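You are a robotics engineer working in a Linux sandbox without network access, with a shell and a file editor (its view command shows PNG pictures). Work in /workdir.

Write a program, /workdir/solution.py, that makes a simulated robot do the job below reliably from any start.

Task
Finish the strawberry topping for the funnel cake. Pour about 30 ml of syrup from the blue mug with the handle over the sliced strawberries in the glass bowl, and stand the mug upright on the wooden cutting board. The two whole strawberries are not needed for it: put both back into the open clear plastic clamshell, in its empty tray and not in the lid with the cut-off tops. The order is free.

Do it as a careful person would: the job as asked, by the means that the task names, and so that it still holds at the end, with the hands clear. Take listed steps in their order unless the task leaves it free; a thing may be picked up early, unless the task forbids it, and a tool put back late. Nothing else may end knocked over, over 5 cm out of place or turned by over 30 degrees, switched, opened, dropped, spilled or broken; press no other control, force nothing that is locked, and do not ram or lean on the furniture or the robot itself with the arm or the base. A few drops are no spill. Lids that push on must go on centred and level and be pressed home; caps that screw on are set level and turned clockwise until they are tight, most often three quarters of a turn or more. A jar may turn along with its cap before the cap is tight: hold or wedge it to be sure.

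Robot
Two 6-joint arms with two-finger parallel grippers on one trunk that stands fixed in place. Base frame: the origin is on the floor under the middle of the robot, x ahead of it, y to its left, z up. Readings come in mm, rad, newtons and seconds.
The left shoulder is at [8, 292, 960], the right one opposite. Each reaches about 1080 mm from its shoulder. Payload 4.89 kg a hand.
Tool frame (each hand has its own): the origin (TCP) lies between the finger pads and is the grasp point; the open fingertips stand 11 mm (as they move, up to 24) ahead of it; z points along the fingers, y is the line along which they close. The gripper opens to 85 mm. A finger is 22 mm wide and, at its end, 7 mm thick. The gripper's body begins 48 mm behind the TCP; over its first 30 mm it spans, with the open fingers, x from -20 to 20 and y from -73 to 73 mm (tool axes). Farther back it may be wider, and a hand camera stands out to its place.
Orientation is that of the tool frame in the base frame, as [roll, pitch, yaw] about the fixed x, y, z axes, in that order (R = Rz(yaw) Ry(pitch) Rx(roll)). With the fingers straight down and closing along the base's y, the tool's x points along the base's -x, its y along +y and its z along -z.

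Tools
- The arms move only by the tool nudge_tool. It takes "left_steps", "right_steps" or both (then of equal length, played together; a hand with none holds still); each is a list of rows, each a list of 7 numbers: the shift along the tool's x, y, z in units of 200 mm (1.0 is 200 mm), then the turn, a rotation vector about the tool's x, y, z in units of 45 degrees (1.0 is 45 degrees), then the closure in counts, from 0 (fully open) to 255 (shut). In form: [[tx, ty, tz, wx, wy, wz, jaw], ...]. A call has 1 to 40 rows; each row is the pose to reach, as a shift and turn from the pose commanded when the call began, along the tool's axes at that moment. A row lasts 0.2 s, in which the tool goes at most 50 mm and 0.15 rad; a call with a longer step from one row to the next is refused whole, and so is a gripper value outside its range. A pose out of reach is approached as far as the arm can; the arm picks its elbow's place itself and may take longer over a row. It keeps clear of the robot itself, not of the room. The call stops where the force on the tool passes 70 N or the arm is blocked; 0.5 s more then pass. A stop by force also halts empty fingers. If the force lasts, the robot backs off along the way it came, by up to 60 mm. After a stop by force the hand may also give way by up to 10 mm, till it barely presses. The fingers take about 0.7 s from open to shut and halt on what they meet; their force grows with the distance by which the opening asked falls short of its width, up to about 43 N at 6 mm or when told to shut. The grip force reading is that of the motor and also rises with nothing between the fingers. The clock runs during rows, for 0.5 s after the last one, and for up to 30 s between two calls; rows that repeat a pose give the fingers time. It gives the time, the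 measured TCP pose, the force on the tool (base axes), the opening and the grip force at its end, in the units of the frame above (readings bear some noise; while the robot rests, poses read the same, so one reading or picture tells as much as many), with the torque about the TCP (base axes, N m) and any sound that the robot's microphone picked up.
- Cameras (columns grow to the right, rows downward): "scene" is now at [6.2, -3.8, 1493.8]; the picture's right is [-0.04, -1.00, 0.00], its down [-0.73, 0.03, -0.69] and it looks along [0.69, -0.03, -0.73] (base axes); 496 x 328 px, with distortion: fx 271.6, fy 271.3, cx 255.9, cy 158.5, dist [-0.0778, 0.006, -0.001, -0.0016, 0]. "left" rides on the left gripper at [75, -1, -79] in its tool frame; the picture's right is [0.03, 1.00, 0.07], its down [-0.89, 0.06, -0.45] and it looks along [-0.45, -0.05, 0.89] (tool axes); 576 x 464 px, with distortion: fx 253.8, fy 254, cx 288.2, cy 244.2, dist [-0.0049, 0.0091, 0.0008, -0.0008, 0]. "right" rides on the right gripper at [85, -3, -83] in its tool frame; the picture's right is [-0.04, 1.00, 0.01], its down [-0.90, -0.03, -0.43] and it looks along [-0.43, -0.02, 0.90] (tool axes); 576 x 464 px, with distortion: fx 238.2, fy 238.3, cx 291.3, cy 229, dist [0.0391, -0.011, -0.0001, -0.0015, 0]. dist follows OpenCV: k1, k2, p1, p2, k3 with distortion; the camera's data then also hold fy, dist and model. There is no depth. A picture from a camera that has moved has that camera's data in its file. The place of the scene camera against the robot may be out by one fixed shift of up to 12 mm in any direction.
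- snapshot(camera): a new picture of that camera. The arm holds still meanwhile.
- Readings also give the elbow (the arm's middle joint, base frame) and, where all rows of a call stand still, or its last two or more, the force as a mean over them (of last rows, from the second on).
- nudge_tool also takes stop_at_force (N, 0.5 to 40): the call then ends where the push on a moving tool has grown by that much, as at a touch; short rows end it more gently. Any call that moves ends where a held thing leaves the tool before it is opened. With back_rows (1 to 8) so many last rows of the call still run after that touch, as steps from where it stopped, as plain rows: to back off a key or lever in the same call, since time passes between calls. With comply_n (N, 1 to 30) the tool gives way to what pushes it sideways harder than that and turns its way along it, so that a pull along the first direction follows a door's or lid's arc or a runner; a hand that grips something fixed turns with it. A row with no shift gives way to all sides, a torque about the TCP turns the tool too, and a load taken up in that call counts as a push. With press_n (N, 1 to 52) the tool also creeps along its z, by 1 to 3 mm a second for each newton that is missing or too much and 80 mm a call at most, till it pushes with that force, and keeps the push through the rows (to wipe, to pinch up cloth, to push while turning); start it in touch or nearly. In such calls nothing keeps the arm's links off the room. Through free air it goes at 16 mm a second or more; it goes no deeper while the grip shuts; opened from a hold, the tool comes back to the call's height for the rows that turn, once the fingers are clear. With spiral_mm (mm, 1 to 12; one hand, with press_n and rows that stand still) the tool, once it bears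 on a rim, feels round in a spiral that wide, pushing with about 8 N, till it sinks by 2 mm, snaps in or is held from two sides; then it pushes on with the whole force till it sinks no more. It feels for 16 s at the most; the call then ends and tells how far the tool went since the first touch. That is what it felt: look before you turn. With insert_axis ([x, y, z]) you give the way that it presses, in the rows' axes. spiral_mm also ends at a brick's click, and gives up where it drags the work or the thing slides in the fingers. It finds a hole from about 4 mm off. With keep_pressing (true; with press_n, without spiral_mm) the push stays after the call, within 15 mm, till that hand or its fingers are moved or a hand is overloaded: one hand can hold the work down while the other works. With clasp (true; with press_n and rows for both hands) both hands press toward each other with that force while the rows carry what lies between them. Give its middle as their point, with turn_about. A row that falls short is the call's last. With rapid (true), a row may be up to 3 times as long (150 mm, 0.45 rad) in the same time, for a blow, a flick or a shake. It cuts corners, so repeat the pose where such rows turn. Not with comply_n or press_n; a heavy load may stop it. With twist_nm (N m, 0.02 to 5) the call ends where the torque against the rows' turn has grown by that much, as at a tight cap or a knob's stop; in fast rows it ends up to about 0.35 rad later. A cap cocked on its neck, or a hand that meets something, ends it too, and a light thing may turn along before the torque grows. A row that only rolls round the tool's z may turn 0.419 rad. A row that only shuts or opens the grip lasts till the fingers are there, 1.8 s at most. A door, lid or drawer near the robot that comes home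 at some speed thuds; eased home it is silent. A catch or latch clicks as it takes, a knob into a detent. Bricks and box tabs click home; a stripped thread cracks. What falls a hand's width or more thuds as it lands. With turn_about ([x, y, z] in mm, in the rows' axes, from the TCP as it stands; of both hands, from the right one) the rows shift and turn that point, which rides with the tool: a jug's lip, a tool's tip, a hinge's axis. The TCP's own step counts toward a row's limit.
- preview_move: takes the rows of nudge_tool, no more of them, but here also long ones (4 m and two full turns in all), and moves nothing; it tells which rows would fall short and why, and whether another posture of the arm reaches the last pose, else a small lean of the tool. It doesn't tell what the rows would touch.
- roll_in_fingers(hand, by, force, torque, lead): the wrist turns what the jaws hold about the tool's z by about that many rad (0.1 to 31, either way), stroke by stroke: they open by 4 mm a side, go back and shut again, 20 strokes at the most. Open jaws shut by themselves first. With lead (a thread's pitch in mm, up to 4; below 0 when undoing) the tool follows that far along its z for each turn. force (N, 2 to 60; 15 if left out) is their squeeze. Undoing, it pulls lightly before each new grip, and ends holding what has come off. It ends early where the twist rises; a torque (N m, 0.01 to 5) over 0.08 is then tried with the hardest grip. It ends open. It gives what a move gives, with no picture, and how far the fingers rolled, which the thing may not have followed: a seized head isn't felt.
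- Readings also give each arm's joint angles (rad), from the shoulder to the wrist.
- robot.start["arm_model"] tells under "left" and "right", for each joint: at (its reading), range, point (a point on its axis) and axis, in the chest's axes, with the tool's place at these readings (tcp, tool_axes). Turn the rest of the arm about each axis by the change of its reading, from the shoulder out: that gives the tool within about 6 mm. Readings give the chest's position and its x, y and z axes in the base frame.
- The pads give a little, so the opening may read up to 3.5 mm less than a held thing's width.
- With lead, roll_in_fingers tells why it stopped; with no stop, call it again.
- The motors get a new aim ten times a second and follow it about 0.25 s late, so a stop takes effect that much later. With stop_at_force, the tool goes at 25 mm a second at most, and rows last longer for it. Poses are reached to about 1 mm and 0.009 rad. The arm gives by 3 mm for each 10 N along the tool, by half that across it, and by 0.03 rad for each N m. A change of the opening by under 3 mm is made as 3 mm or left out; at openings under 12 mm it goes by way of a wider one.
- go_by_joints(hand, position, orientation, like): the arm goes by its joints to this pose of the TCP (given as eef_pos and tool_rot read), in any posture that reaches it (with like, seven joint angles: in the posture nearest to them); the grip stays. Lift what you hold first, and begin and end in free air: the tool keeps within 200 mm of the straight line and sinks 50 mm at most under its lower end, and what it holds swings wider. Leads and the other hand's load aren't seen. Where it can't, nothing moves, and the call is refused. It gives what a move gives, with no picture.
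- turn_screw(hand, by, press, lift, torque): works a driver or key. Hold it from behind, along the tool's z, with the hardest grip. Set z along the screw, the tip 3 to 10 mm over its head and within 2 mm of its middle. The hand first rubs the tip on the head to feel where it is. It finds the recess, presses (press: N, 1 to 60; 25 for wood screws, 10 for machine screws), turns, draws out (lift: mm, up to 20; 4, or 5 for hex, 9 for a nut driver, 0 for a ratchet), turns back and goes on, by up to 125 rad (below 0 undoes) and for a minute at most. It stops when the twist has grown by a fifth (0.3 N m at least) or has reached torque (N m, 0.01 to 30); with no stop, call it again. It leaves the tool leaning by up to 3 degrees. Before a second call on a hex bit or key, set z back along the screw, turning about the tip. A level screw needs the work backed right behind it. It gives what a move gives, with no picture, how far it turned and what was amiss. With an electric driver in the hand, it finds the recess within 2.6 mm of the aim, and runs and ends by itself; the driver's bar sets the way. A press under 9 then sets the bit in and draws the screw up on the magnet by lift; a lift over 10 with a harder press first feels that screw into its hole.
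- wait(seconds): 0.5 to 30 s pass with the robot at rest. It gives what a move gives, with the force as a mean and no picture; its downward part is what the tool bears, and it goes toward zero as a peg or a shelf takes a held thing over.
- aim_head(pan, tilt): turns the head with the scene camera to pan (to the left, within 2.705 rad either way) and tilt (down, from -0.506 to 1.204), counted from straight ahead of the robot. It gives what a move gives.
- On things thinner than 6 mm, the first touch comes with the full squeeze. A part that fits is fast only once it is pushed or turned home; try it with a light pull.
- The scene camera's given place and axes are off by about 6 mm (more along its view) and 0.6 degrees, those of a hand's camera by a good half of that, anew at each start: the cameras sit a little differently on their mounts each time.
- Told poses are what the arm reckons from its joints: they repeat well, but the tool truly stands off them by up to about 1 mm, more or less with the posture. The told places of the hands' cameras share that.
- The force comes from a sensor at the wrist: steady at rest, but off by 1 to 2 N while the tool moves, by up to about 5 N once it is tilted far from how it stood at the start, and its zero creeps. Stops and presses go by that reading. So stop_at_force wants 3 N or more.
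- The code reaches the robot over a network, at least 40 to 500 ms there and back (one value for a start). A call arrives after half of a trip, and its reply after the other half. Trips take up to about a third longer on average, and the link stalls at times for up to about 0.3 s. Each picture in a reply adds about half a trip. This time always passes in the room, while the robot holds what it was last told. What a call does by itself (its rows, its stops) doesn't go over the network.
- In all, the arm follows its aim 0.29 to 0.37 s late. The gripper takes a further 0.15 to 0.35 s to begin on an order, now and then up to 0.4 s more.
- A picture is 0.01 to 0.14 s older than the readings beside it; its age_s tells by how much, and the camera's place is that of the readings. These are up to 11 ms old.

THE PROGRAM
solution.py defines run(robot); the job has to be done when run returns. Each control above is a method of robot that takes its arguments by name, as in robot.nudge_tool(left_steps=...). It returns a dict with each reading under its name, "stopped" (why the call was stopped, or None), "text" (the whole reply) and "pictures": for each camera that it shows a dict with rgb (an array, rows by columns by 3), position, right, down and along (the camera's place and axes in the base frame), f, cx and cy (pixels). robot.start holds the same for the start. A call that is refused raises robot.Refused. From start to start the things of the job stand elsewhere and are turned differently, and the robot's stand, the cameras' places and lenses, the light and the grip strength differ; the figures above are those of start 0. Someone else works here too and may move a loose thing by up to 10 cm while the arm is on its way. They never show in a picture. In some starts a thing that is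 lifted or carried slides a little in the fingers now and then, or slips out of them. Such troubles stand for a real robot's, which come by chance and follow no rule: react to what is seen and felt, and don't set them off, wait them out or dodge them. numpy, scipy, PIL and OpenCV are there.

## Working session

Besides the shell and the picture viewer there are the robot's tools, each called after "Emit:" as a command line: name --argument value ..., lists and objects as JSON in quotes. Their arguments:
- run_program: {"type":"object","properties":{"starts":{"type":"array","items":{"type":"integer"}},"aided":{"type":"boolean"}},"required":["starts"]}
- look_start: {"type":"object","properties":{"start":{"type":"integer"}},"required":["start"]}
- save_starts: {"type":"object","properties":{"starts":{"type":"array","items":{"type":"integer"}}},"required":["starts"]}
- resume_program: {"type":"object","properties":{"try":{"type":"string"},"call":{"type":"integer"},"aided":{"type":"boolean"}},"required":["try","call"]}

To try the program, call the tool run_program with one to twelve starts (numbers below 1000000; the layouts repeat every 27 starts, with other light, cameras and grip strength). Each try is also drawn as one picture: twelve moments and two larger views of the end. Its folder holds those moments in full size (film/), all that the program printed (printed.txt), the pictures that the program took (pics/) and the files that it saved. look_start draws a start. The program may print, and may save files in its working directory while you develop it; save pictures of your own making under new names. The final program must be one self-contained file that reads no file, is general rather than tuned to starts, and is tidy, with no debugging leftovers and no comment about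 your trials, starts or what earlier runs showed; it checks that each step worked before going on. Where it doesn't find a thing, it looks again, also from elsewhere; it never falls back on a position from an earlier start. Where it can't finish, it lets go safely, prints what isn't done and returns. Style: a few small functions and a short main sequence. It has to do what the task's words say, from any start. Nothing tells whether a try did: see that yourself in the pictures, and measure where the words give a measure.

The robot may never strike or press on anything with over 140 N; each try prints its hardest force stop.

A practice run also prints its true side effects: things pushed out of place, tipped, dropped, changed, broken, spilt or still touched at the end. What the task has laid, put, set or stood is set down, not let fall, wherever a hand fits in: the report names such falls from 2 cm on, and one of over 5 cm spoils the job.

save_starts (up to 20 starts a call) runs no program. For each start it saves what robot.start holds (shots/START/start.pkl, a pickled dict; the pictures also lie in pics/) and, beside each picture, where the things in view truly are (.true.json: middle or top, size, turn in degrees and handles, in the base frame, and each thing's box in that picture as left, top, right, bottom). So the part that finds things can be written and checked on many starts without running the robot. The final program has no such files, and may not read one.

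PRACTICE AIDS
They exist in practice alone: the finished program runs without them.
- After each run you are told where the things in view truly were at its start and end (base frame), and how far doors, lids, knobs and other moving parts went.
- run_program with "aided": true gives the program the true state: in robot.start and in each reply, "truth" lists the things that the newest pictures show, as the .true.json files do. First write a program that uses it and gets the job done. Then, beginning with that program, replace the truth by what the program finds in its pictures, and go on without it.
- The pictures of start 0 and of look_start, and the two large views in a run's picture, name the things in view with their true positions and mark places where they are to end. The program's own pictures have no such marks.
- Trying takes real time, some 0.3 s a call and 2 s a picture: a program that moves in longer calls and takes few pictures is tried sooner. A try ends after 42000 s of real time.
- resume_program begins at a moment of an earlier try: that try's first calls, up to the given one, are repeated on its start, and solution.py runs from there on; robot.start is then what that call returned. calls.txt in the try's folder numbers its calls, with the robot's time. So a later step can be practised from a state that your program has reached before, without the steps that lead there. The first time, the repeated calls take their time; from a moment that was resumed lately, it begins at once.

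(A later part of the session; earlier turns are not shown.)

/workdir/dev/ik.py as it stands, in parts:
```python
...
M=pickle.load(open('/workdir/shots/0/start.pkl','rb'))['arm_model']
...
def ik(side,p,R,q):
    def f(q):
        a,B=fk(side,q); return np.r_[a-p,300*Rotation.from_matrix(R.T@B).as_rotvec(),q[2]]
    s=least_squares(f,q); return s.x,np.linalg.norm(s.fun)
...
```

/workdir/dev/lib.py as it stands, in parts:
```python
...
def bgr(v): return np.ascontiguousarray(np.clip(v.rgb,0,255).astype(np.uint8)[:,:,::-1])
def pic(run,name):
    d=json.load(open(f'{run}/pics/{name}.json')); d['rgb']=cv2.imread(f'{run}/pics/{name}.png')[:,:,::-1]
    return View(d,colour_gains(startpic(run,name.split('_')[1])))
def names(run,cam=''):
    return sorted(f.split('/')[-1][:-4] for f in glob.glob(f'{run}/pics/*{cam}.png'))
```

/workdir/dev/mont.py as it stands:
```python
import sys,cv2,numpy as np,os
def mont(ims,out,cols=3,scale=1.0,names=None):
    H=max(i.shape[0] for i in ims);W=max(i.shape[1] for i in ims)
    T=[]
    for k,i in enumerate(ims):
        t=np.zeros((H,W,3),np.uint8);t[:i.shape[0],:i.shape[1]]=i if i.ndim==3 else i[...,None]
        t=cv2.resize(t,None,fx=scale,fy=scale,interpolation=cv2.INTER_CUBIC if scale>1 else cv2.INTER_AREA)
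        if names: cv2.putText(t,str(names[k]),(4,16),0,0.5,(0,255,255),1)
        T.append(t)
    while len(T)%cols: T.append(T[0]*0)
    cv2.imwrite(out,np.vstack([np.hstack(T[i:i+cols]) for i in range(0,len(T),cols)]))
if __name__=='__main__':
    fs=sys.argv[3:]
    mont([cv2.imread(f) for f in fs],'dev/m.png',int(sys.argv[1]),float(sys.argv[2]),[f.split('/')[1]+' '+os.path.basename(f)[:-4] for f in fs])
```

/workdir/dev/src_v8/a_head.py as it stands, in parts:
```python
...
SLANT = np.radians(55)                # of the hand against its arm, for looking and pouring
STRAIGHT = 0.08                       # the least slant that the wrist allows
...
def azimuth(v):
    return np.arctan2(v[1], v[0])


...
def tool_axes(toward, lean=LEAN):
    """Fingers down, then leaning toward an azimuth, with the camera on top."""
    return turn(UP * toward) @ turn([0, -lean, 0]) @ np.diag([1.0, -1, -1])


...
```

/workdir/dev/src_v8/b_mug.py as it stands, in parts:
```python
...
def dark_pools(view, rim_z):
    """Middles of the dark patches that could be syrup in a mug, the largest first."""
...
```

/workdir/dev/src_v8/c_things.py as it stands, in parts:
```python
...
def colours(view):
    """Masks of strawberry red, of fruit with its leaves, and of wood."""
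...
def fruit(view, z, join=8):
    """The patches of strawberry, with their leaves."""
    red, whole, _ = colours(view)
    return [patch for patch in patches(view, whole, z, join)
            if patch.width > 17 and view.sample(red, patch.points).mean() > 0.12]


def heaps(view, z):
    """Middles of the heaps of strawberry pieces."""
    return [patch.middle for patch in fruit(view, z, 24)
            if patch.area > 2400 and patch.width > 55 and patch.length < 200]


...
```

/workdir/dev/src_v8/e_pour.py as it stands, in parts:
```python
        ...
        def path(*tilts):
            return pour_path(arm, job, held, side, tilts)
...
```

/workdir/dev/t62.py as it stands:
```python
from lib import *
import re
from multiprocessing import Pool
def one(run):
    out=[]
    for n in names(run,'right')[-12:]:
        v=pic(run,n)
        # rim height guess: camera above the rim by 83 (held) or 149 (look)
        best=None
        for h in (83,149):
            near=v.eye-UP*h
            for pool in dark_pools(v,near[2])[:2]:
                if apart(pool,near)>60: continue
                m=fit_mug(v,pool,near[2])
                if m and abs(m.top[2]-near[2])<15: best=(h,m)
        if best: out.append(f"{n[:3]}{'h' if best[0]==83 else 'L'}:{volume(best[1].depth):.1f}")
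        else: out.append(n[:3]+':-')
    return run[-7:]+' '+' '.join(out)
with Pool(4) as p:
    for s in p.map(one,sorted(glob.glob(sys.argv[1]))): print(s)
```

Emit:
run_program --starts '[290,294,288,296,297,300,303,306,309,312,317,321]'

```text
start 290: the program ran to its end; ended at 266 s after 234 calls; force stops 0; side effects: none; picture: runs/034_start290/film.png
truly, at the start (base frame, mm): mug middle [511.0, -535.0, 941.0], turned 6.0 degrees; glass bowl middle [843.0, -255.0, 937.0], turned -94.0 degrees; cutting board top [754.0, -278.0, 911.0], turned -94.0 degrees; strawberry middle [563.0, -120.0, 906.0], turned -94.0 degrees; strawberry clamshell middle [796.0, 131.0, 912.0], turned 130.0 degrees; strawberry middle [611.0, -216.0, 914.0], turned -133.0 degrees
truly, at the end (base frame, mm): mug middle [744.0, -362.0, 959.0], turned 41.0 degrees; glass bowl middle [843.0, -255.0, 937.0], turned -94.0 degrees; cutting board top [754.0, -278.0, 911.0], turned -94.0 degrees; strawberry middle [819.0, 143.0, 909.0], turned 68.0 degrees; strawberry clamshell middle [796.0, 131.0, 912.0], turned 130.0 degrees; strawberry middle [795.0, 113.0, 908.0], turned -6.0 degrees
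truly, parts that move: top utensil unit drawer slides from 0 (shut) to 475 (open) mm: 0 at the start, 0 to 0 on the way, 0 at the end; clamshell lid turns from 0 (shut) to 180 (open) degrees: 180 at the start, 180 to 180 on the way, 180 at the end
Both strawberries lie in the tray.
Poured 31 ml; the mug stands on the board.

start 294: the program ran to its end; ended at 269 s after 235 calls; force stops 0; side effects: none; picture: runs/034_start294/film.png
truly, at the start (base frame, mm): mug middle [419.0, -198.0, 946.0], turned -12.0 degrees; glass bowl middle [690.0, -166.0, 941.0], turned -96.0 degrees; cutting board top [601.0, -186.0, 916.0], turned -96.0 degrees; strawberry middle [416.0, -20.0, 911.0], turned -96.0 degrees; strawberry clamshell middle [996.0, 174.0, 917.0], turned -175.0 degrees; strawberry middle [262.0, 78.0, 919.0], turned 44.0 degrees; strawberry slice middle [651.0, -202.0, 962.0], turned -128.0 degrees; strawberry slice middle [650.0, -159.0, 956.0], turned -6.0 degrees; strawberry slice middle [657.0, -183.0, 955.0], turned 62.0 degrees; strawberry slice middle [662.0, -144.0, 954.0], turned 151.0 degrees; strawberry slice middle [675.0, -199.0, 957.0], turned 4.0 degrees; strawberry slice middle [674.0, -165.0, 952.0], turned -8.0 degrees; strawberry slice middle [687.0, -161.0, 958.0], turned -89.0 degrees; strawberry slice middle [678.0, -131.0, 948.0], turned -54.0 degrees; strawberry slice middle [696.0, -199.0, 954.0], turned -39.0 degrees; strawberry slice middle [693.0, -139.0, 955.0], turned 104.0 degrees
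truly, at the end (base frame, mm): mug middle [578.0, -312.0, 964.0], turned -63.0 degrees; glass bowl middle [690.0, -166.0, 941.0], turned -96.0 degrees; cutting board top [601.0, -186.0, 916.0], turned -96.0 degrees; strawberry middle [992.0, 143.0, 913.0], turned 70.0 degrees; strawberry clamshell middle [996.0, 174.0, 917.0], turned -175.0 degrees; strawberry middle [970.0, 208.0, 912.0], turned 20.0 degrees; teaspoon middle [611.0, -576.0, 905.0], turned -36.0 degrees; sugar dish middle [709.0, -542.0, 921.0], turned -123.0 degrees; funnel cake middle [614.0, -827.0, 913.0]
truly, parts that move: scraps tub lid turns from 0 (shut) to 108 (open) degrees: -0 at the start, -0 to -0 on the way, -0 at the end; scraps tub handle turns from -138 (shut) to 138 (open) degrees: -138 at the start, -138 to -138 on the way, -138 at the end; clamshell lid turns from 0 (shut) to 180 (open) degrees: 180 at the start, 180 to 180 on the way, 180 at the end; left island cupboard door turns from 0 (shut) to 108 (open) degrees: 0 at the start, 0 to 0 on the way, 0 at the end
Trouble: stopped in row 2 (right hand): the arm was blocked (upper arm on something outside); the commanded pose is now the measured one
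Both strawberries lie in the tray.
Poured 30 ml; the mug stands on the board.

start 288: the program ran to its end; ended at 439 s after 238 calls; force stops 0; side effects: none; picture: runs/034_start288/film.png
truly, at the start (base frame, mm): mug middle [614.0, -418.0, 945.0], turned 8.0 degrees; glass bowl middle [808.0, -106.0, 941.0], turned -90.0 degrees; cutting board top [721.0, -135.0, 916.0], turned -90.0 degrees; strawberry middle [518.0, 8.0, 910.0], turned -90.0 degrees; strawberry clamshell middle [875.0, 341.0, 916.0], turned 163.0 degrees; strawberry middle [427.0, 188.0, 919.0], turned 154.0 degrees; strawberry slice middle [773.0, -146.0, 962.0], turned -121.0 degrees; strawberry slice middle [767.0, -103.0, 955.0], turned 0.0 degrees
truly, at the end (base frame, mm): mug middle [730.0, -244.0, 963.0], turned 38.0 degrees; glass bowl middle [808.0, -105.0, 941.0], turned -90.0 degrees; cutting board top [721.0, -135.0, 916.0], turned -90.0 degrees; strawberry middle [518.0, 8.0, 910.0], turned -90.0 degrees; strawberry clamshell middle [875.0, 341.0, 916.0], turned 163.0 degrees; strawberry middle [427.0, 188.0, 919.0], turned 154.0 degrees
truly, parts that move: top utensil unit drawer slides from 0 (shut) to 475 (open) mm: 0 at the start, 0 to 0 on the way, 0 at the end; clamshell lid turns from 0 (shut) to 180 (open) degrees: 180 at the start, 180 to 180 on the way, 180 at the end; top cutlery unit drawer slides from 0 (shut) to 475 (open) mm: 0 at the start, 0 to 0 on the way, 0 at the end; second utensil unit drawer slides from 0 (shut) to 475 (open) mm: 0 at the start, 0 to 0 on the way, 0 at the end
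Trouble: the strawberry is not where it was
Trouble: the strawberry is not where it was
Trouble: the strawberry is not where it was
Trouble: the strawberry is not where it was
Trouble: the strawberry is not where it was
Poured 29 ml; the mug stands on the board.
Trouble: the strawberry is not where it was
Trouble: the strawberry is not where it was
Trouble: the strawberry is not where it was
Trouble: the strawberry is not where it was
Trouble: the strawberry is not where it was
Not done: put both whole strawberries into the clamshell's tray

start 296: the program ran to its end; ended at 252 s after 232 calls; force stops 0; side effects: slice was pushed out of place; picture: runs/034_start296/film.png
truly, at the start (base frame, mm): mug middle [617.0, -464.0, 938.0], turned -179.0 degrees; glass bowl middle [900.0, -106.0, 934.0], turned -89.0 degrees; cutting board top [814.0, -137.0, 908.0], turned -89.0 degrees; strawberry middle [610.0, 4.0, 903.0], turned -89.0 degrees; strawberry clamshell middle [740.0, 273.0, 909.0], turned 132.0 degrees; strawberry middle [458.0, 136.0, 911.0], turned 74.0 degrees; strawberry top middle [629.0, 300.0, 901.0], turned 112.0 degrees; strawberry top middle [589.0, 341.0, 903.0], turned 115.0 degrees; strawberry top middle [610.0, 355.0, 912.0], turned 97.0 degrees; strawberry top middle [637.0, 338.0, 901.0], turned 117.0 degrees; strawberry top middle [675.0, 339.0, 901.0], turned 123.0 degrees; clamshell lid middle [655.0, 367.0, 904.0], turned to 180.0 degrees (shut 0.0, open 180.0); strawberry top middle [641.0, 378.0, 901.0], turned 102.0 degrees; strawberry top middle [667.0, 370.0, 897.0], turned 179.0 degrees
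truly, at the end (base frame, mm): mug middle [798.0, -267.0, 956.0], turned -145.0 degrees; glass bowl middle [900.0, -105.0, 934.0], turned -89.0 degrees; cutting board top [814.0, -137.0, 908.0], turned -89.0 degrees; strawberry middle [719.0, 272.0, 905.0], turned 79.0 degrees; strawberry clamshell middle [740.0, 273.0, 909.0], turned 132.0 degrees; strawberry middle [782.0, 285.0, 907.0], turned 123.0 degrees
truly, parts that move: clamshell lid turns from 0 (shut) to 180 (open) degrees: 180 at the start, 180 to 180 on the way, 180 at the end; top utensil unit drawer slides from 0 (shut) to 475 (open) mm: 0 at the start, 0 to 0 on the way, 0 at the end; second utensil unit drawer slides from 0 (shut) to 475 (open) mm: 0 at the start, 0 to 0 on the way, 0 at the end
Both strawberries lie in the tray.
Poured 34 ml; the mug stands on the board.

start 297: the program ran to its end; ended at 301 s after 238 calls; force stops 0; side effects: none; picture: runs/034_start297/film.png
truly, at the start (base frame, mm): mug middle [547.0, -404.0, 950.0], turned -129.0 degrees; glass bowl middle [888.0, -92.0, 946.0], turned -89.0 degrees; cutting board top [802.0, -123.0, 920.0], turned -89.0 degrees; strawberry middle [598.0, 18.0, 915.0], turned -89.0 degrees; strawberry clamshell middle [1086.0, 354.0, 921.0], turned 104.0 degrees; strawberry middle [588.0, 357.0, 923.0], turned 79.0 degrees
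truly, at the end (base frame, mm): mug middle [790.0, -247.0, 968.0], turned -110.0 degrees; glass bowl middle [888.0, -91.0, 946.0], turned -89.0 degrees; cutting board top [802.0, -123.0, 920.0], turned -89.0 degrees; strawberry middle [1106.0, 327.0, 920.0], turned 108.0 degrees; strawberry clamshell middle [1086.0, 354.0, 921.0], turned 104.0 degrees; strawberry middle [1033.0, 376.0, 917.0], turned -61.0 degrees
truly, parts that move: clamshell lid turns from 0 (shut) to 180 (open) degrees: 178.8 at the start, 178.8 to 179 on the way, 179 at the end; left island cupboard door turns from 0 (shut) to 108 (open) degrees: 0 at the start, 0 to 0 on the way, 0 at the end; scraps tub lid turns from 0 (shut) to 108 (open) degrees: -0 at the start, -0 to -0 on the way, -0 at the end; top cutlery unit drawer slides from 0 (shut) to 475 (open) mm: 0 at the start, 0 to 0 on the way, 0 at the end; second cutlery unit drawer slides from 0 (shut) to 475 (open) mm: 0 at the start, 0 to 0 on the way, 0 at the end; top utensil unit drawer slides from 0 (shut) to 475 (open) mm: 0 at the start, 0 to 0 on the way, 0 at the end
Both strawberries lie in the tray.
Poured 29 ml; the mug stands on the board.

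start 300: the program ran to its end; ended at 256 s after 240 calls; force stops 0; side effects: none; picture: runs/034_start300/film.png
truly, at the start (base frame, mm): mug middle [446.0, -458.0, 950.0], turned -139.0 degrees; glass bowl middle [772.0, -117.0, 946.0], turned -95.0 degrees; cutting board top [683.0, -138.0, 920.0], turned -95.0 degrees; strawberry middle [494.0, 22.0, 915.0], turned -95.0 degrees; strawberry clamshell middle [1097.0, 326.0, 921.0], turned -50.0 degrees; strawberry middle [574.0, 364.0, 923.0], turned 0.0 degrees
truly, at the end (base frame, mm): mug middle [659.0, -279.0, 968.0], turned -112.0 degrees; glass bowl middle [772.0, -117.0, 946.0], turned -95.0 degrees; cutting board top [683.0, -138.0, 920.0], turned -95.0 degrees; strawberry middle [1137.0, 322.0, 917.0], turned 87.0 degrees; strawberry clamshell middle [1097.0, 326.0, 921.0], turned -50.0 degrees; strawberry middle [1058.0, 305.0, 917.0], turned 102.0 degrees; teaspoon middle [592.0, -481.0, 909.0], turned 22.0 degrees
truly, parts that move: scraps tub lid turns from 0 (shut) to 108 (open) degrees: -0 at the start, -0 to -0 on the way, -0 at the end; clamshell lid turns from 0 (shut) to 180 (open) degrees: 180 at the start, 180 to 180 on the way, 180 at the end; left island cupboard door turns from 0 (shut) to 108 (open) degrees: 0 at the start, 0 to 0 on the way, 0 at the end; second cutlery unit drawer slides from 0 (shut) to 475 (open) mm: 0 at the start, 0 to 0 on the way, 0 at the end; second utensil unit drawer slides from 0 (shut) to 475 (open) mm: 0 at the start, 0 to 0 on the way, 0 at the end
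Both strawberries lie in the tray.
Poured 29 ml; the mug stands on the board.

start 303: the program ran to its end; ended at 280 s after 244 calls; force stops 0; side effects: none; picture: runs/034_start303/film.png
truly, at the start (base frame, mm): mug middle [495.0, -182.0, 951.0], turned -175.0 degrees; glass bowl middle [868.0, -136.0, 947.0], turned -86.0 degrees; cutting board top [783.0, -171.0, 922.0], turned -86.0 degrees; strawberry middle [572.0, -40.0, 917.0], turned -86.0 degrees; strawberry clamshell middle [854.0, 290.0, 922.0], turned -101.0 degrees; strawberry middle [671.0, 219.0, 925.0], turned -112.0 degrees
truly, at the end (base frame, mm): mug middle [773.0, -294.0, 969.0], turned -143.0 degrees; glass bowl middle [868.0, -135.0, 947.0], turned -86.0 degrees; cutting board top [783.0, -171.0, 922.0], turned -86.0 degrees; strawberry middle [885.0, 269.0, 922.0], turned 93.0 degrees; strawberry clamshell middle [854.0, 290.0, 922.0], turned -101.0 degrees; strawberry middle [847.0, 328.0, 919.0], turned -107.0 degrees
truly, parts that move: clamshell lid turns from 0 (shut) to 180 (open) degrees: 180 at the start, 180 to 180 on the way, 180 at the end
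Both strawberries lie in the tray.
Poured 34 ml; the mug stands on the board.

start 306: the program ran to its end; ended at 285 s after 239 calls; force stops 0; side effects: none; picture: runs/034_start306/film.png
truly, at the start (base frame, mm): mug middle [474.0, -553.0, 952.0], turned -149.0 degrees; glass bowl middle [810.0, -204.0, 948.0], turned -92.0 degrees; cutting board top [722.0, -231.0, 922.0], turned -92.0 degrees; strawberry middle [525.0, -80.0, 917.0], turned -92.0 degrees; strawberry clamshell middle [988.0, 136.0, 923.0], turned 122.0 degrees; strawberry middle [691.0, 84.0, 925.0], turned 73.0 degrees; strawberry slice middle [774.0, -243.0, 968.0], turned -123.0 degrees; strawberry slice middle [769.0, -200.0, 962.0], turned -2.0 degrees; strawberry slice middle [797.0, -238.0, 963.0], turned 9.0 degrees; strawberry slice middle [780.0, -184.0, 960.0], turned 155.0 degrees; strawberry slice middle [793.0, -204.0, 958.0], turned -3.0 degrees; strawberry slice middle [806.0, -199.0, 964.0], turned -84.0 degrees; strawberry slice middle [818.0, -237.0, 960.0], turned -34.0 degrees; strawberry slice middle [794.0, -170.0, 954.0], turned -49.0 degrees; strawberry slice middle [825.0, -214.0, 964.0], turned 125.0 degrees; strawberry slice middle [837.0, -208.0, 975.0], turned -158.0 degrees
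truly, at the end (base frame, mm): mug middle [704.0, -353.0, 970.0], turned -113.0 degrees; glass bowl middle [810.0, -204.0, 948.0], turned -92.0 degrees; cutting board top [722.0, -231.0, 922.0], turned -92.0 degrees; strawberry middle [971.0, 105.0, 919.0], turned 65.0 degrees; strawberry clamshell middle [988.0, 136.0, 923.0], turned 122.0 degrees; strawberry middle [992.0, 155.0, 919.0], turned 130.0 degrees
truly, parts that move: top utensil unit drawer slides from 0 (shut) to 475 (open) mm: 0 at the start, 0 to 0 on the way, 0 at the end; clamshell lid turns from 0 (shut) to 180 (open) degrees: 180 at the start, 180 to 180 on the way, 180 at the end; top cutlery unit drawer slides from 0 (shut) to 475 (open) mm: 0 at the start, 0 to 0 on the way, 0 at the end; second cutlery unit drawer slides from 0 (shut) to 475 (open) mm: 0 at the start, 0 to 0 on the way, 0 at the end; left island cupboard door turns from 0 (shut) to 108 (open) degrees: 0 at the start, 0 to 0 on the way, 0 at the end; scraps tub lid turns from 0 (shut) to 108 (open) degrees: -0 at the start, -0 to -0 on the way, -0 at the end; second utensil unit drawer slides from 0 (shut) to 475 (open) mm: 0 at the start, 0 to 0 on the way, 0 at the end
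Both strawberries lie in the tray.
Poured 29 ml; the mug stands on the board.

start 309: the program ran to its end; ended at 260 s after 252 calls; force stops 0; side effects: none; picture: runs/034_start309/film.png
truly, at the start (base frame, mm): mug middle [504.0, -223.0, 949.0], turned -9.0 degrees; glass bowl middle [875.0, -170.0, 944.0], turned -93.0 degrees; cutting board top [786.0, -195.0, 919.0], turned -93.0 degrees; strawberry middle [592.0, -41.0, 914.0], turned -93.0 degrees; strawberry clamshell middle [1064.0, 170.0, 920.0], turned -42.0 degrees; strawberry middle [440.0, -30.0, 922.0], turned -94.0 degrees
truly, at the end (base frame, mm): mug middle [780.0, -320.0, 967.0], turned -65.0 degrees; glass bowl middle [875.0, -170.0, 944.0], turned -93.0 degrees; cutting board top [786.0, -195.0, 919.0], turned -93.0 degrees; strawberry middle [1061.0, 138.0, 916.0], turned 75.0 degrees; strawberry clamshell middle [1064.0, 170.0, 920.0], turned -42.0 degrees; strawberry middle [1058.0, 191.0, 919.0], turned -152.0 degrees
truly, parts that move: top cutlery unit drawer slides from 0 (shut) to 475 (open) mm: 0 at the start, 0 to 0 on the way, 0 at the end; scraps tub lid turns from 0 (shut) to 108 (open) degrees: -0 at the start, -0 to -0 on the way, -0 at the end; clamshell lid turns from 0 (shut) to 180 (open) degrees: 180 at the start, 180 to 180 on the way, 180 at the end; left island cupboard door turns from 0 (shut) to 108 (open) degrees: 0 at the start, 0 to 0 on the way, 0 at the end
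Both strawberries lie in the tray.
Poured 34 ml; the mug stands on the board.

start 312: the program ran to its end; ended at 265 s after 237 calls; force stops 0; side effects: none; picture: runs/034_start312/film.png
truly, at the start (base frame, mm): mug middle [464.0, -487.0, 955.0], turned -179.0 degrees; glass bowl middle [820.0, -184.0, 951.0], turned -89.0 degrees; cutting board top [734.0, -214.0, 925.0], turned -89.0 degrees; strawberry middle [530.0, -72.0, 920.0], turned -89.0 degrees; strawberry clamshell middle [828.0, 155.0, 926.0], turned 93.0 degrees; strawberry middle [463.0, 103.0, 928.0], turned 83.0 degrees
truly, at the end (base frame, mm): mug middle [704.0, -323.0, 973.0], turned -147.0 degrees; glass bowl middle [820.0, -184.0, 951.0], turned -89.0 degrees; cutting board top [734.0, -214.0, 925.0], turned -89.0 degrees; strawberry middle [810.0, 150.0, 922.0], turned 67.0 degrees; strawberry clamshell middle [828.0, 155.0, 926.0], turned 93.0 degrees; strawberry middle [881.0, 140.0, 924.0], turned 113.0 degrees
truly, parts that move: clamshell lid turns from 0 (shut) to 180 (open) degrees: 180 at the start, 180 to 180 on the way, 180 at the end; top cutlery unit drawer slides from 0 (shut) to 475 (open) mm: 0 at the start, 0 to 0 on the way, 0 at the end; left island cupboard door turns from 0 (shut) to 108 (open) degrees: 0 at the start, 0 to 0 on the way, 0 at the end; top utensil unit drawer slides from 0 (shut) to 475 (open) mm: 0 at the start, 0 to 0 on the way, 0 at the end
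Both strawberries lie in the tray.
Poured 34 ml; the mug stands on the board.

start 317: the program ran to its end; ended at 280 s after 234 calls; force stops 0; side effects: none; picture: runs/034_start317/film.png
truly, at the start (base frame, mm): mug middle [510.0, -535.0, 941.0], turned 6.0 degrees; glass bowl middle [843.0, -256.0, 937.0], turned -94.0 degrees; cutting board top [754.0, -279.0, 911.0], turned -94.0 degrees; strawberry middle [563.0, -120.0, 906.0], turned -94.0 degrees; strawberry clamshell middle [796.0, 130.0, 912.0], turned 130.0 degrees; strawberry middle [611.0, -216.0, 914.0], turned -133.0 degrees
truly, at the end (base frame, mm): mug middle [739.0, -345.0, 959.0], turned 42.0 degrees; glass bowl middle [843.0, -255.0, 937.0], turned -94.0 degrees; cutting board top [754.0, -279.0, 911.0], turned -94.0 degrees; strawberry middle [812.0, 137.0, 909.0], turned 77.0 degrees; strawberry clamshell middle [796.0, 130.0, 912.0], turned 130.0 degrees; strawberry middle [792.0, 91.0, 908.0], turned 9.0 degrees
truly, parts that move: top utensil unit drawer slides from 0 (shut) to 475 (open) mm: 0 at the start, 0 to 0 on the way, 0 at the end; clamshell lid turns from 0 (shut) to 180 (open) degrees: 180 at the start, 180 to 180 on the way, 180 at the end; top cutlery unit drawer slides from 0 (shut) to 475 (open) mm: 0 at the start, 0 to 0 on the way, 0 at the end
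Both strawberries lie in the tray.
Poured 29 ml; the mug stands on the board.

start 321: the program ran to its end; ended at 439 s after 331 calls; force stops 0; side effects: none; picture: runs/034_start321/film.png
truly, at the start (base frame, mm): mug middle [419.0, -198.0, 946.0], turned -12.0 degrees; glass bowl middle [690.0, -166.0, 941.0], turned -96.0 degrees; cutting board top [601.0, -186.0, 916.0], turned -96.0 degrees; strawberry middle [416.0, -20.0, 911.0], turned -96.0 degrees; strawberry clamshell middle [996.0, 174.0, 917.0], turned -175.0 degrees; strawberry middle [262.0, 78.0, 919.0], turned 44.0 degrees; strawberry slice middle [651.0, -202.0, 962.0], turned -128.0 degrees; strawberry slice middle [650.0, -159.0, 956.0], turned -6.0 degrees; strawberry slice middle [662.0, -144.0, 954.0], turned 151.0 degrees; strawberry slice middle [675.0, -199.0, 957.0], turned 4.0 degrees; strawberry slice middle [674.0, -165.0, 952.0], turned -8.0 degrees; strawberry slice middle [687.0, -161.0, 958.0], turned -89.0 degrees; strawberry slice middle [678.0, -131.0, 948.0], turned -54.0 degrees; strawberry slice middle [696.0, -199.0, 954.0], turned -39.0 degrees; strawberry slice middle [693.0, -139.0, 955.0], turned 104.0 degrees; strawberry slice middle [704.0, -178.0, 958.0], turned 120.0 degrees
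truly, at the end (base frame, mm): mug middle [590.0, -316.0, 964.0], turned -64.0 degrees; glass bowl middle [690.0, -166.0, 941.0], turned -96.0 degrees; cutting board top [601.0, -186.0, 916.0], turned -96.0 degrees; strawberry middle [993.0, 120.0, 916.0], turned 96.0 degrees; strawberry clamshell middle [996.0, 174.0, 917.0], turned -175.0 degrees; strawberry middle [1018.0, 183.0, 914.0], turned 141.0 degrees; teaspoon middle [611.0, -576.0, 905.0], turned -36.0 degrees; sugar dish middle [709.0, -542.0, 921.0], turned -123.0 degrees; strawberry slice middle [660.0, -205.0, 953.0], turned -127.0 degrees; funnel cake middle [614.0, -827.0, 913.0]; strawberry slice middle [679.0, -202.0, 951.0], turned 51.0 degrees
truly, parts that move: scraps tub lid turns from 0 (shut) to 108 (open) degrees: -0 at the start, -0 to -0 on the way, -0 at the end; scraps tub handle turns from -138 (shut) to 138 (open) degrees: -138 at the start, -138 to -138 on the way, -138 at the end; clamshell lid turns from 0 (shut) to 180 (open) degrees: 180 at the start, 180 to 180 on the way, 180 at the end; left island cupboard door turns from 0 (shut) to 108 (open) degrees: 0 at the start, 0 to 0 on the way, 0 at the end
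Trouble: stopped in row 4 (right hand): the arm was blocked; the commanded pose is now the measured one
Trouble: stopped in row 2 (right hand): the arm was blocked; the commanded pose is now the measured one
Trouble: stopped in row 3 (right hand): the arm was blocked; the commanded pose is now the measured one
Both strawberries lie in the tray.
Trouble: only 8 ml are poured so far
Trouble: stopped in row 3 (right hand): the arm was blocked; the commanded pose is now the measured one
Poured 38 ml; the mug stands on the board.
```

```bash
cd /workdir; python3 - <<'E'
import sys; sys.path.insert(0,'dev')
from lib import *
for run in ['runs/034_start294','runs/034_start321']:
    for n in names(run,'right'):
        v=pic(run,n)
        print(run[-3:],n,v.eye.round(),'head',round(np.degrees(azimuth(-v.axes[1]))),[p[:2].round().tolist() for p in dark_pools(v,898+95)])
E
head -40 runs/034_start294/calls.txt | tr '\n' ';'; echo; head -60 runs/034_start321/calls.txt | tr '\n' ';'
```

```text
294 000_right [ 357. -196. 1320.] head 173 [[402.0, -196.0], [650.0, -514.0], [1807.0, 852.0]]
294 005_right [ 800. -129. 1321.] head 70 [[876.0, 129.0], [491.0, -255.0], [346.0, -262.0]]
294 007_right [ 540. -262. 1376.] head 28 []
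294 016_right [ 500. -379. 1319.] head 54 [[388.0, -182.0], [174.0, -412.0], [34.0, -379.0], [662.0, -702.0]]
294 020_right [ 388. -182. 1203.] head 85 [[397.0, -200.0], [672.0, 0.0]]
294 218_right [ 801. -132. 1318.] head 70 [[1017.0, -470.0], [855.0, 93.0], [496.0, -258.0], [1045.0, -393.0], [875.0, 127.0], [352.0, -263.0]]
294 220_right [ 541. -261. 1376.] head 27 []
294 224_right [ 370. -130. 1318.] head 92 [[398.0, -204.0], [123.0, -309.0]]
294 227_right [ 398. -204. 1203.] head 82 [[397.0, -199.0], [673.0, -3.0]]
294 229_right [ 404. -201. 1144.] head -140 [[408.0, -191.0]]
294 232_right [ 395. -206. 1143.] head 123 [[402.0, -201.0]]
294 234_right [ 396. -206. 1144.] head 122 [[402.0, -201.0]]
294 237_right [ 386. -184. 1077.] head 123 [[403.0, -201.0]]
294 239_right [ 386. -184. 1078.] head 123 [[403.0, -201.0]]
294 243_right [ 434. -193. 1101.] head 71 [[429.0, -220.0], [509.0, -325.0]]
294 248_right [ 600. -276. 1161.] head 71 [[474.0, -369.0]]
294 253_right [ 670. -129. 1099.] head 67 [[704.0, -162.0], [1048.0, -847.0], [672.0, -186.0]]
294 258_right [ 605. -277. 1162.] head 71 [[702.0, -173.0], [478.0, -371.0]]
294 265_right [ 567. -298. 1162.] head 71 [[565.0, -301.0], [686.0, -144.0], [698.0, -191.0], [709.0, -159.0]]
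321 000_right [ 360. -176. 1328.] head 178 [[398.0, -192.0]]
321 005_right [ 799. -131. 1320.] head 74 []
321 007_right [ 559. -229. 1378.] head 34 [[398.0, -193.0], [259.0, -132.0], [625.0, -465.0]]
321 016_right [ 501. -381. 1318.] head 58 [[586.0, -541.0], [399.0, -183.0]]
321 034_right [ 801. -131. 1318.] head 74 []
321 037_right [ 558. -232. 1375.] head 34 [[399.0, -193.0]]
321 046_right [ 500. -378. 1318.] head 58 [[596.0, -548.0], [400.0, -184.0]]
321 057_right [ 800. -130. 1317.] head 74 []
321 059_right [ 559. -231. 1375.] head 34 [[400.0, -193.0]]
321 068_right [ 500. -380. 1318.] head 58 [[399.0, -184.0]]
321 072_right [ 399. -183. 1202.] head 87 [[403.0, -193.0], [502.0, -251.0]]
321 261_right [ 800. -129. 1320.] head 74 []
321 263_right [ 557. -230. 1374.] head 34 [[568.0, -446.0], [400.0, -193.0], [543.0, -519.0]]
321 266_right [ 370. -130. 1319.] head 96 [[403.0, -193.0], [544.0, -223.0], [46.0, -323.0]]
321 269_right [ 402. -193. 1203.] head 86 [[403.0, -192.0], [504.0, -263.0]]
321 272_right [ 403. -186. 1148.] head -136 [[398.0, -194.0]]
321 274_right [ 412. -194. 1148.] head 127 [[402.0, -192.0], [150.0, -133.0], [510.0, -185.0]]
321 276_right [ 411. -193. 1148.] head 127 [[402.0, -192.0], [153.0, -138.0], [508.0, -177.0]]
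321 279_right [ 395. -180. 1083.] head 127 [[402.0, -192.0]]
321 281_right [ 395. -180. 1083.] head 127 [[401.0, -192.0]]
321 285_right [ 453. -205. 1106.] head 75 [[446.0, -219.0]]
321 290_right [ 616. -283. 1166.] head 75 [[606.0, -304.0]]
321 295_right [ 678. -128. 1114.] head 74 [[715.0, -157.0]]
321 299_right [ 615. -280. 1168.] head 75 [[693.0, -178.0], [697.0, -139.0]]
321 307_right [ 586. -306. 1167.] head 75 [[583.0, -297.0], [702.0, -188.0], [697.0, -138.0]]
321 314_right [ 800. -130. 1317.] head 74 [[687.0, -158.0], [921.0, -339.0], [693.0, -186.0]]
321 317_right [ 558. -226. 1376.] head 34 [[585.0, -301.0], [689.0, -176.0]]
321 320_right [ 500. -379. 1319.] head 58 [[587.0, -549.0], [589.0, -289.0]]
321 329_right [ 799. -130. 1318.] head 74 [[687.0, -158.0]]
321 331_right [ 559. -228. 1376.] head 34 [[584.0, -302.0], [569.0, -458.0], [689.0, -176.0]]
321 335_right [ 500. -380. 1318.] head 58 [[589.0, -289.0]]
321 338_right [ 585. -288. 1202.] head 67 [[582.0, -298.0], [697.0, -175.0]]
321 340_right [ 584. -305. 1167.] head 77 [[582.0, -297.0], [670.0, -375.0], [475.0, -338.0], [697.0, -139.0]]
321 343_right [ 590. -286. 1100.] head 77 [[582.0, -299.0], [690.0, -149.0], [709.0, -179.0]]
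321 345_right [ 590. -286. 1100.] head 77 [[583.0, -299.0], [697.0, -179.0], [690.0, -139.0]]
321 348_right [ 589. -285. 1124.] head 75 [[583.0, -302.0], [694.0, -182.0], [691.0, -137.0]]
321 354_right [ 622. -276. 1166.] head 75 [[615.0, -296.0], [702.0, -176.0], [691.0, -142.0]]
321 358_right [ 675. -128. 1112.] head 74 [[709.0, -150.0]]
321 363_right [ 613. -280. 1167.] head 75 [[606.0, -299.0], [705.0, -185.0], [702.0, -159.0]]
321 370_right [ 587. -306. 1167.] head 75 [[585.0, -298.0], [672.0, -384.0], [704.0, -187.0], [668.0, -141.0]]
1 3.1 s nudge_tool;2 3.3 s preview_move;3 8.2 s nudge_tool;4 8.3 s snapshot;5 10.9 s nudge_tool;6 11.0 s snapshot;7 14.2 s nudge_tool;8 15.6 s nudge_tool;9 20.4 s nudge_tool;10 21.9 s nudge_tool;11 22.1 s preview_move;12 24.2 s nudge_tool;13 24.4 s snapshot;14 24.6 s preview_move;15 26.7 s nudge_tool;16 26.8 s snapshot;17 29.5 s nudge_tool;18 29.6 s preview_move;19 33.7 s nudge_tool;20 33.8 s snapshot;21 37.1 s nudge_tool;22 37.2 s snapshot;23 40.7 s preview_move;24 43.5 s nudge_tool;25 43.6 s snapshot;26 44.0 s preview_move;27 46.1 s nudge_tool;28 46.2 s snapshot;29 46.6 s preview_move;30 51.3 s nudge_tool;31 53.1 s nudge_tool;32 54.6 s nudge_tool;33 54.8 s snapshot;34 59.6 s nudge_tool;35 61.2 s nudge_tool;36 62.3 s wait;37 63.4 s wait;38 64.5 s wait;39 65.6 s wait;40 66.8 s wait;
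1 3.4 s nudge_tool;2 3.6 s preview_move;3 8.8 s nudge_tool;4 9.0 s snapshot;5 11.6 s nudge_tool;6 11.8 s snapshot;7 15.1 s nudge_tool;8 16.6 s nudge_tool;9 21.6 s nudge_tool;10 23.3 s nudge_tool;11 23.6 s preview_move;12 25.9 s nudge_tool;13 26.1 s snapshot;14 26.6 s preview_move;15 28.0 s nudge_tool;16 29.3 s wait;17 30.6 s nudge_tool;18 31.6 s nudge_tool;19 33.0 s nudge_tool;20 33.2 s preview_move;21 34.3 s nudge_tool;22 35.5 s wait;23 36.8 s nudge_tool;24 38.0 s nudge_tool;25 39.3 s nudge_tool;26 39.5 s preview_move;27 43.5 s nudge_tool;28 43.8 s snapshot;29 46.4 s nudge_tool;30 46.6 s snapshot;31 49.9 s nudge_tool;32 52.2 s nudge_tool;33 56.8 s nudge_tool;34 58.5 s nudge_tool;35 58.8 s preview_move;36 61.1 s nudge_tool;37 61.3 s snapshot;38 61.8 s preview_move;39 63.1 s nudge_tool;40 64.4 s wait;41 65.7 s nudge_tool;42 66.8 s nudge_tool;43 68.1 s nudge_tool;44 68.4 s preview_move;45 71.3 s nudge_tool;46 71.5 s snapshot;47 74.3 s nudge_tool;48 74.6 s snapshot;49 77.9 s nudge_tool;50 79.4 s nudge_tool;51 84.1 s nudge_tool;52 85.8 s nudge_tool;53 86.1 s preview_move;54 88.4 s nudge_tool;55 88.7 s snapshot;56 89.1 s preview_move;57 91.6 s nudge_tool;58 91.9 s snapshot;59 94.8 s nudge_tool;60 95.1 s preview_move;
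```

View /workdir/runs/034_start321/film.png

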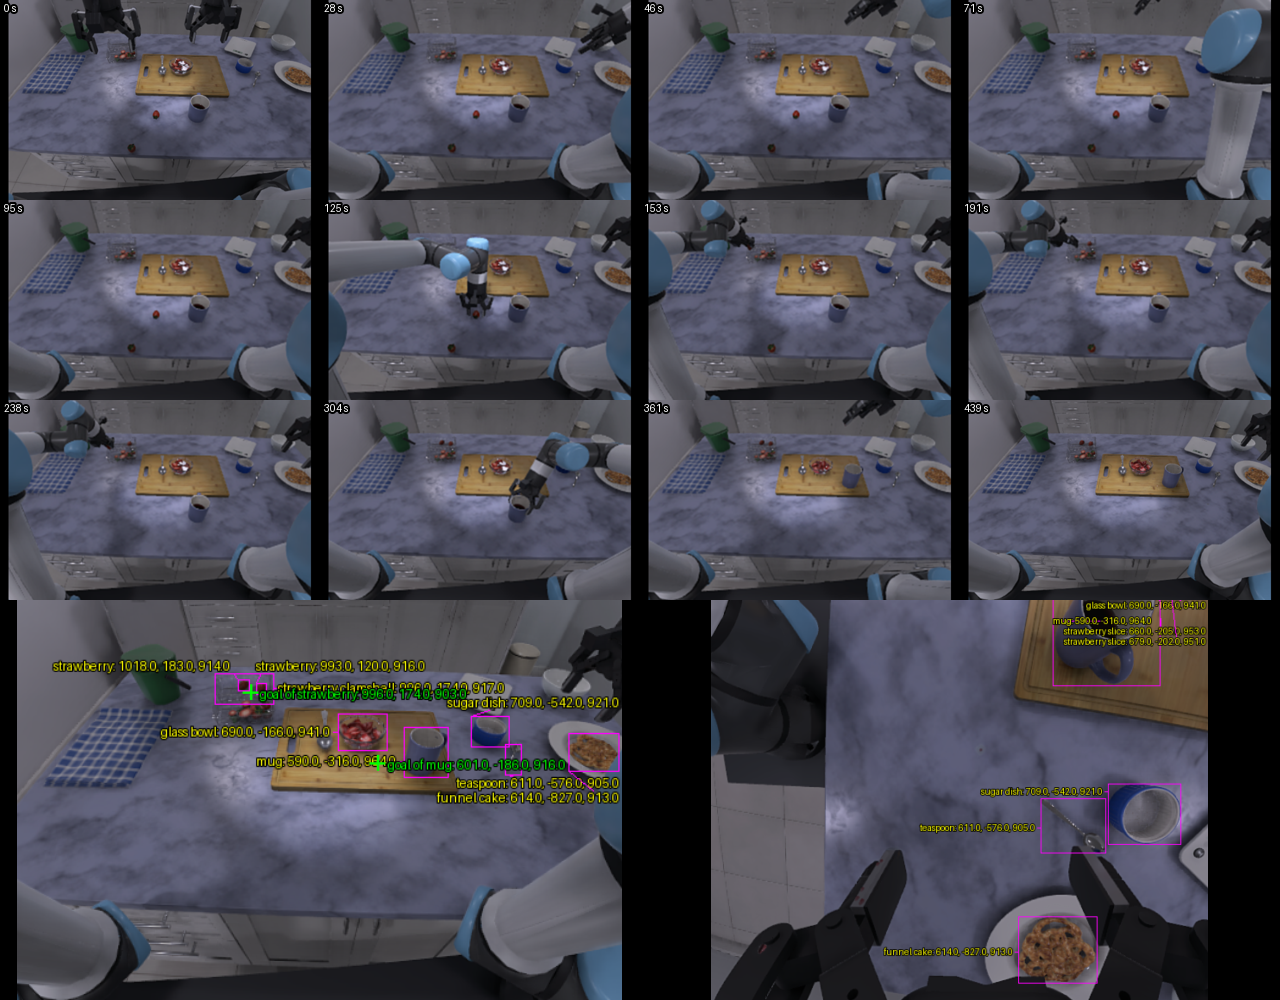

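```bash
cd /workdir; cmp solution.py dev/solution_final_v8.py && echo same; for r in runs/033_* runs/034_*; do echo $r $(stat -c %y $r/pics/000_left.png | cut -c9-16) $(stat -c %y $r/film.png | cut -c9-16); done; cat runs/034_start294/printed.txt; cat dev/ik.py; python3 dev/mont.py 3 0.9 runs/034_start321/pics/{016,290,295,299}_right.png runs/034_start294/pics/{218,224}_right.png
```

```text
same
runs/033_start17 01 00:00 01 00:00
runs/033_start18 01 00:00 01 00:00
runs/033_start19 01 00:00 01 00:00
runs/033_start20 01 00:00 01 00:00
runs/033_start21 01 00:00 01 00:00
runs/033_start22 01 00:00 01 00:00
runs/033_start23 01 00:00 01 00:00
runs/033_start24 01 00:00 01 00:00
runs/033_start25 01 00:00 01 00:00
runs/033_start26 01 00:00 01 00:00
runs/034_start288 01 00:00 01 00:00
runs/034_start290 01 00:00 01 00:00
runs/034_start294 01 00:00 01 00:00
runs/034_start296 01 00:00 01 00:00
runs/034_start297 01 00:00 01 00:00
runs/034_start300 01 00:00 01 00:00
runs/034_start303 01 00:00 01 00:00
runs/034_start306 01 00:00 01 00:00
runs/034_start309 01 00:00 01 00:00
runs/034_start312 01 00:00 01 00:00
runs/034_start317 01 00:00 01 00:00
runs/034_start321 01 00:00 01 00:00
Trouble: stopped in row 2 (right hand): the arm was blocked (upper arm on something outside); the commanded pose is now the measured one
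Both strawberries lie in the tray.
Poured 30 ml; the mug stands on the board.
from lib import *
M=pickle.load(open('/workdir/shots/0/start.pkl','rb'))['arm_model']
def fk(side,q):
    m=M[side];R=np.eye(3);t=np.zeros(3)
    for a,p,d in zip(m['axis'],m['point'],np.array(q)-m['at']):
        Q=turn(np.array(a)*d); t=t+R@(p-Q@p); R=R@Q
    return R@m['tcp']+t+[0,0,960], R@np.array(m['tool_axes']).T
def ik(side,p,R,q):
    def f(q):
        a,B=fk(side,q); return np.r_[a-p,300*Rotation.from_matrix(R.T@B).as_rotvec(),q[2]]
    s=least_squares(f,q); return s.x,np.linalg.norm(s.fun)
if __name__=='__main__':
  for bowl in ([909,-23],[888,-92],[909,-244],[757,-244],[757,-23]):
    bowl=np.array([*bowl,977.]); az=azimuth(bowl-[60,-420,0])
    for h in (45,60,75,90):
        psi=az+np.radians(h);u=heading(psi+np.radians(40));spot=bowl+[-100,-130,0];o=[]
        for t in np.radians([0.1,15,30,45,55,70]):
            Q=turn(np.cross(UP,u)*t);R=Q@tool_axes(psi,np.radians(35));k=min(t/np.radians(45),1)
            lip=(1-k)*(spot+39*u)+k*(bowl-15*u)+UP*(14+min(95*np.cos(t),48/np.tan(t)))
            q,e=ik('right',lip+Q@(-39*u-24*UP),R,[0,.5,0,1.3,2.2,1.3,2.0])
            o.append(f"{q[3]:.2f},{q[4]:.1f},{q[5]:.1f},{q[6]:.1f}"+(f"!{e:.0f}" if e>1 else ''))
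        print(bowl[:2],h,*o,sep='  ')
```

View /workdir/dev/m.png

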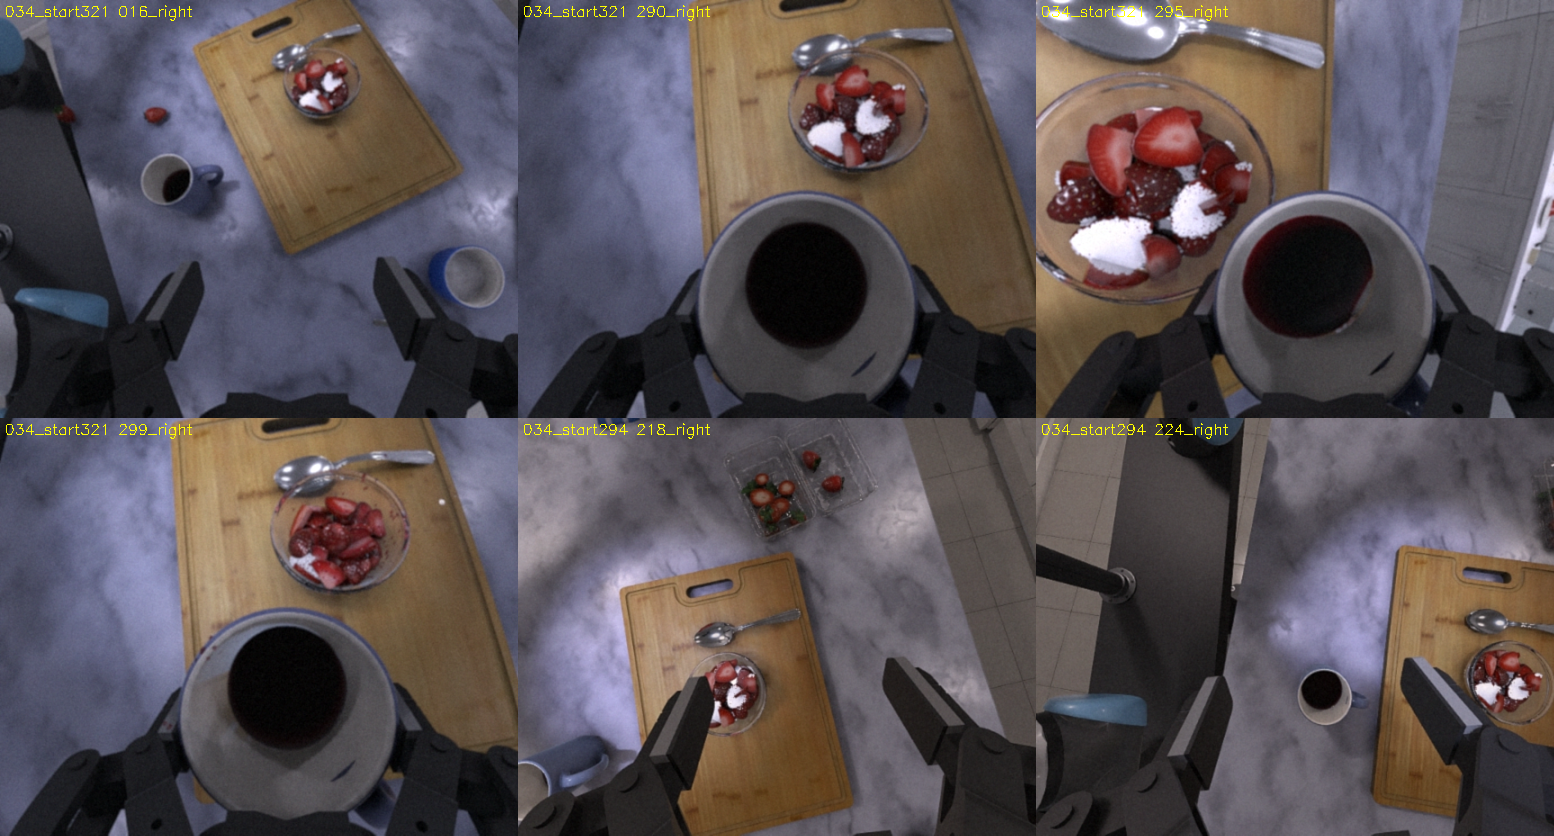

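```bash
cd /workdir; cat > dev/t66.py <<'E'
from ik import *
cam=np.array([85,-3,-83.])
def q0(p,R,side='right'):
    q,e=ik(side,np.array(p,float),R,[0.3,.1,0,1.5,1.5,1.4,2.0]); return f"{np.degrees(q[0]):.0f}(q6 {q[6]:.1f})"+('!' if e>2 else '')
tow=lambda p,s: azimuth(np.array(p)-[60,-420,0])+s
print('start',np.degrees(M['right']['at'][0]))
for p,h in [((400,-600,1250),1.8),((450,-560,1250),1.8),((500,-560,1250),1.8),((550,-600,1250),1.8),((480,-500,1250),1.8),((400,-480,1250),1.8)]: print('park',p,h,q0(p,tool_axes(h,0)))
for e in [(586,-541,1203),(500,-380,1318),(370,-380,1318),(370,-580,1318),(500,-580,1318),(800,-580,1318),(370,-130,1318),(400,-200,1203),(446,-458,1203),(474,-553,1203),(520,-420,1290)]:
    o=[]
    for s in (SLANT,STRAIGHT):
        R=tool_axes(tow(e,s)); o.append(q0(e-R@cam,R))
    print(e,o)
for h in (86,127,170,224): print('mug24',h,q0((402,-200,1035),tool_axes(np.radians(h))))
E
python3 dev/t66.py; cat > dev/t67.py <<'E'
from lib import *
run='runs/034_start288'; z=898
ims=[];ns=[]
for n in names(run,'left')[3:6]:
    v=pic(run,n)
    print(n,v.eye.round(),[(f.middle[:2].round(),round(f.width),round(f.length)) for f in fruit(v,z+18)][:6],'heaps',[h[:2].round() for h in heaps(v,z+18)])
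    red,whole,wood=colours(v); im=bgr(v); m=np.zeros_like(im); m[wood]=(0,120,120); m[whole]=(0,255,0); m[red]=(0,0,255)
    ims+=[im,m]; ns+=[n,n]
ims=ims[2:]+[bgr(pic('runs/034_start296',n)) for n in names('runs/034_start296','right')[-3:]]+[bgr(pic('runs/034_start321','307_right'))]
mont(ims,'dev/m.png',4,0.7,ns[2:]+['296a','296b','296c','321 307'])
E
python3 dev/t67.py; python3 dev/t62.py "runs/034_start321" 2>&1 | tail -1
```

```text
start 24.339820094952504
park (400, -600, 1250) 1.8 -48(q6 0.5)
park (450, -560, 1250) 1.8 -39(q6 0.7)
park (500, -560, 1250) 1.8 -35(q6 0.7)
park (550, -600, 1250) 1.8 -35(q6 0.7)
park (480, -500, 1250) 1.8 -29(q6 0.8)
park (400, -480, 1250) 1.8 -33(q6 0.8)
(586, -541, 1203) ['-46(q6 1.6)', '-36(q6 2.7)']
(500, -380, 1318) ['-36(q6 1.4)', '-26(q6 2.6)']
(370, -380, 1318) ['-55(q6 1.0)', '-118(q6 0.8)']
(370, -580, 1318) ['-82(q6 1.2)', '-77(q6 2.3)']
(500, -580, 1318) ['-59(q6 1.5)', '-49(q6 2.6)']
(800, -580, 1318) ['-35(q6 1.8)', '-27(q6 2.9)']
(370, -130, 1318) ['-0(q6 1.4)', '9(q6 2.6)']
(400, -200, 1203) ['-13(q6 1.3)', '-4(q6 2.5)']
(446, -458, 1203) ['-54(q6 1.3)', '-46(q6 2.5)']
(474, -553, 1203) ['-60(q6 1.4)', '-50(q6 2.6)']
(520, -420, 1290) ['-40(q6 1.5)', '-30(q6 2.6)']
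mug24 86 -9(q6 1.5)
mug24 127 -3(q6 0.8)
mug24 170 7(q6 0.2)
mug24 224 21(q6 -0.3)
031_left [ 501.  130. 1319.] [(array([ 832., -116.]), 108, 117), (array([735., 404.]), 43, 56), (array([509.,  12.]), 28, 38), (array([417., 192.]), 25, 30)] heaps [array([ 830., -120.])]
035_left [ 417.  193. 1128.] [(array([508.,  16.]), 33, 39), (array([420., 191.]), 27, 32)] heaps []
041_left [ 377.  210. 1088.] [(array([525.,  18.]), 21, 43), (array([437., 189.]), 27, 34), (array([732., 380.]), 21, 47)] heaps []
tart321 329:- 331:- 335:- 338:- 340L:117.0 343h:119.9 345h:119.6 348h:120.0 354h:120.5 358:- 363h:85.6 370L:85.0
```

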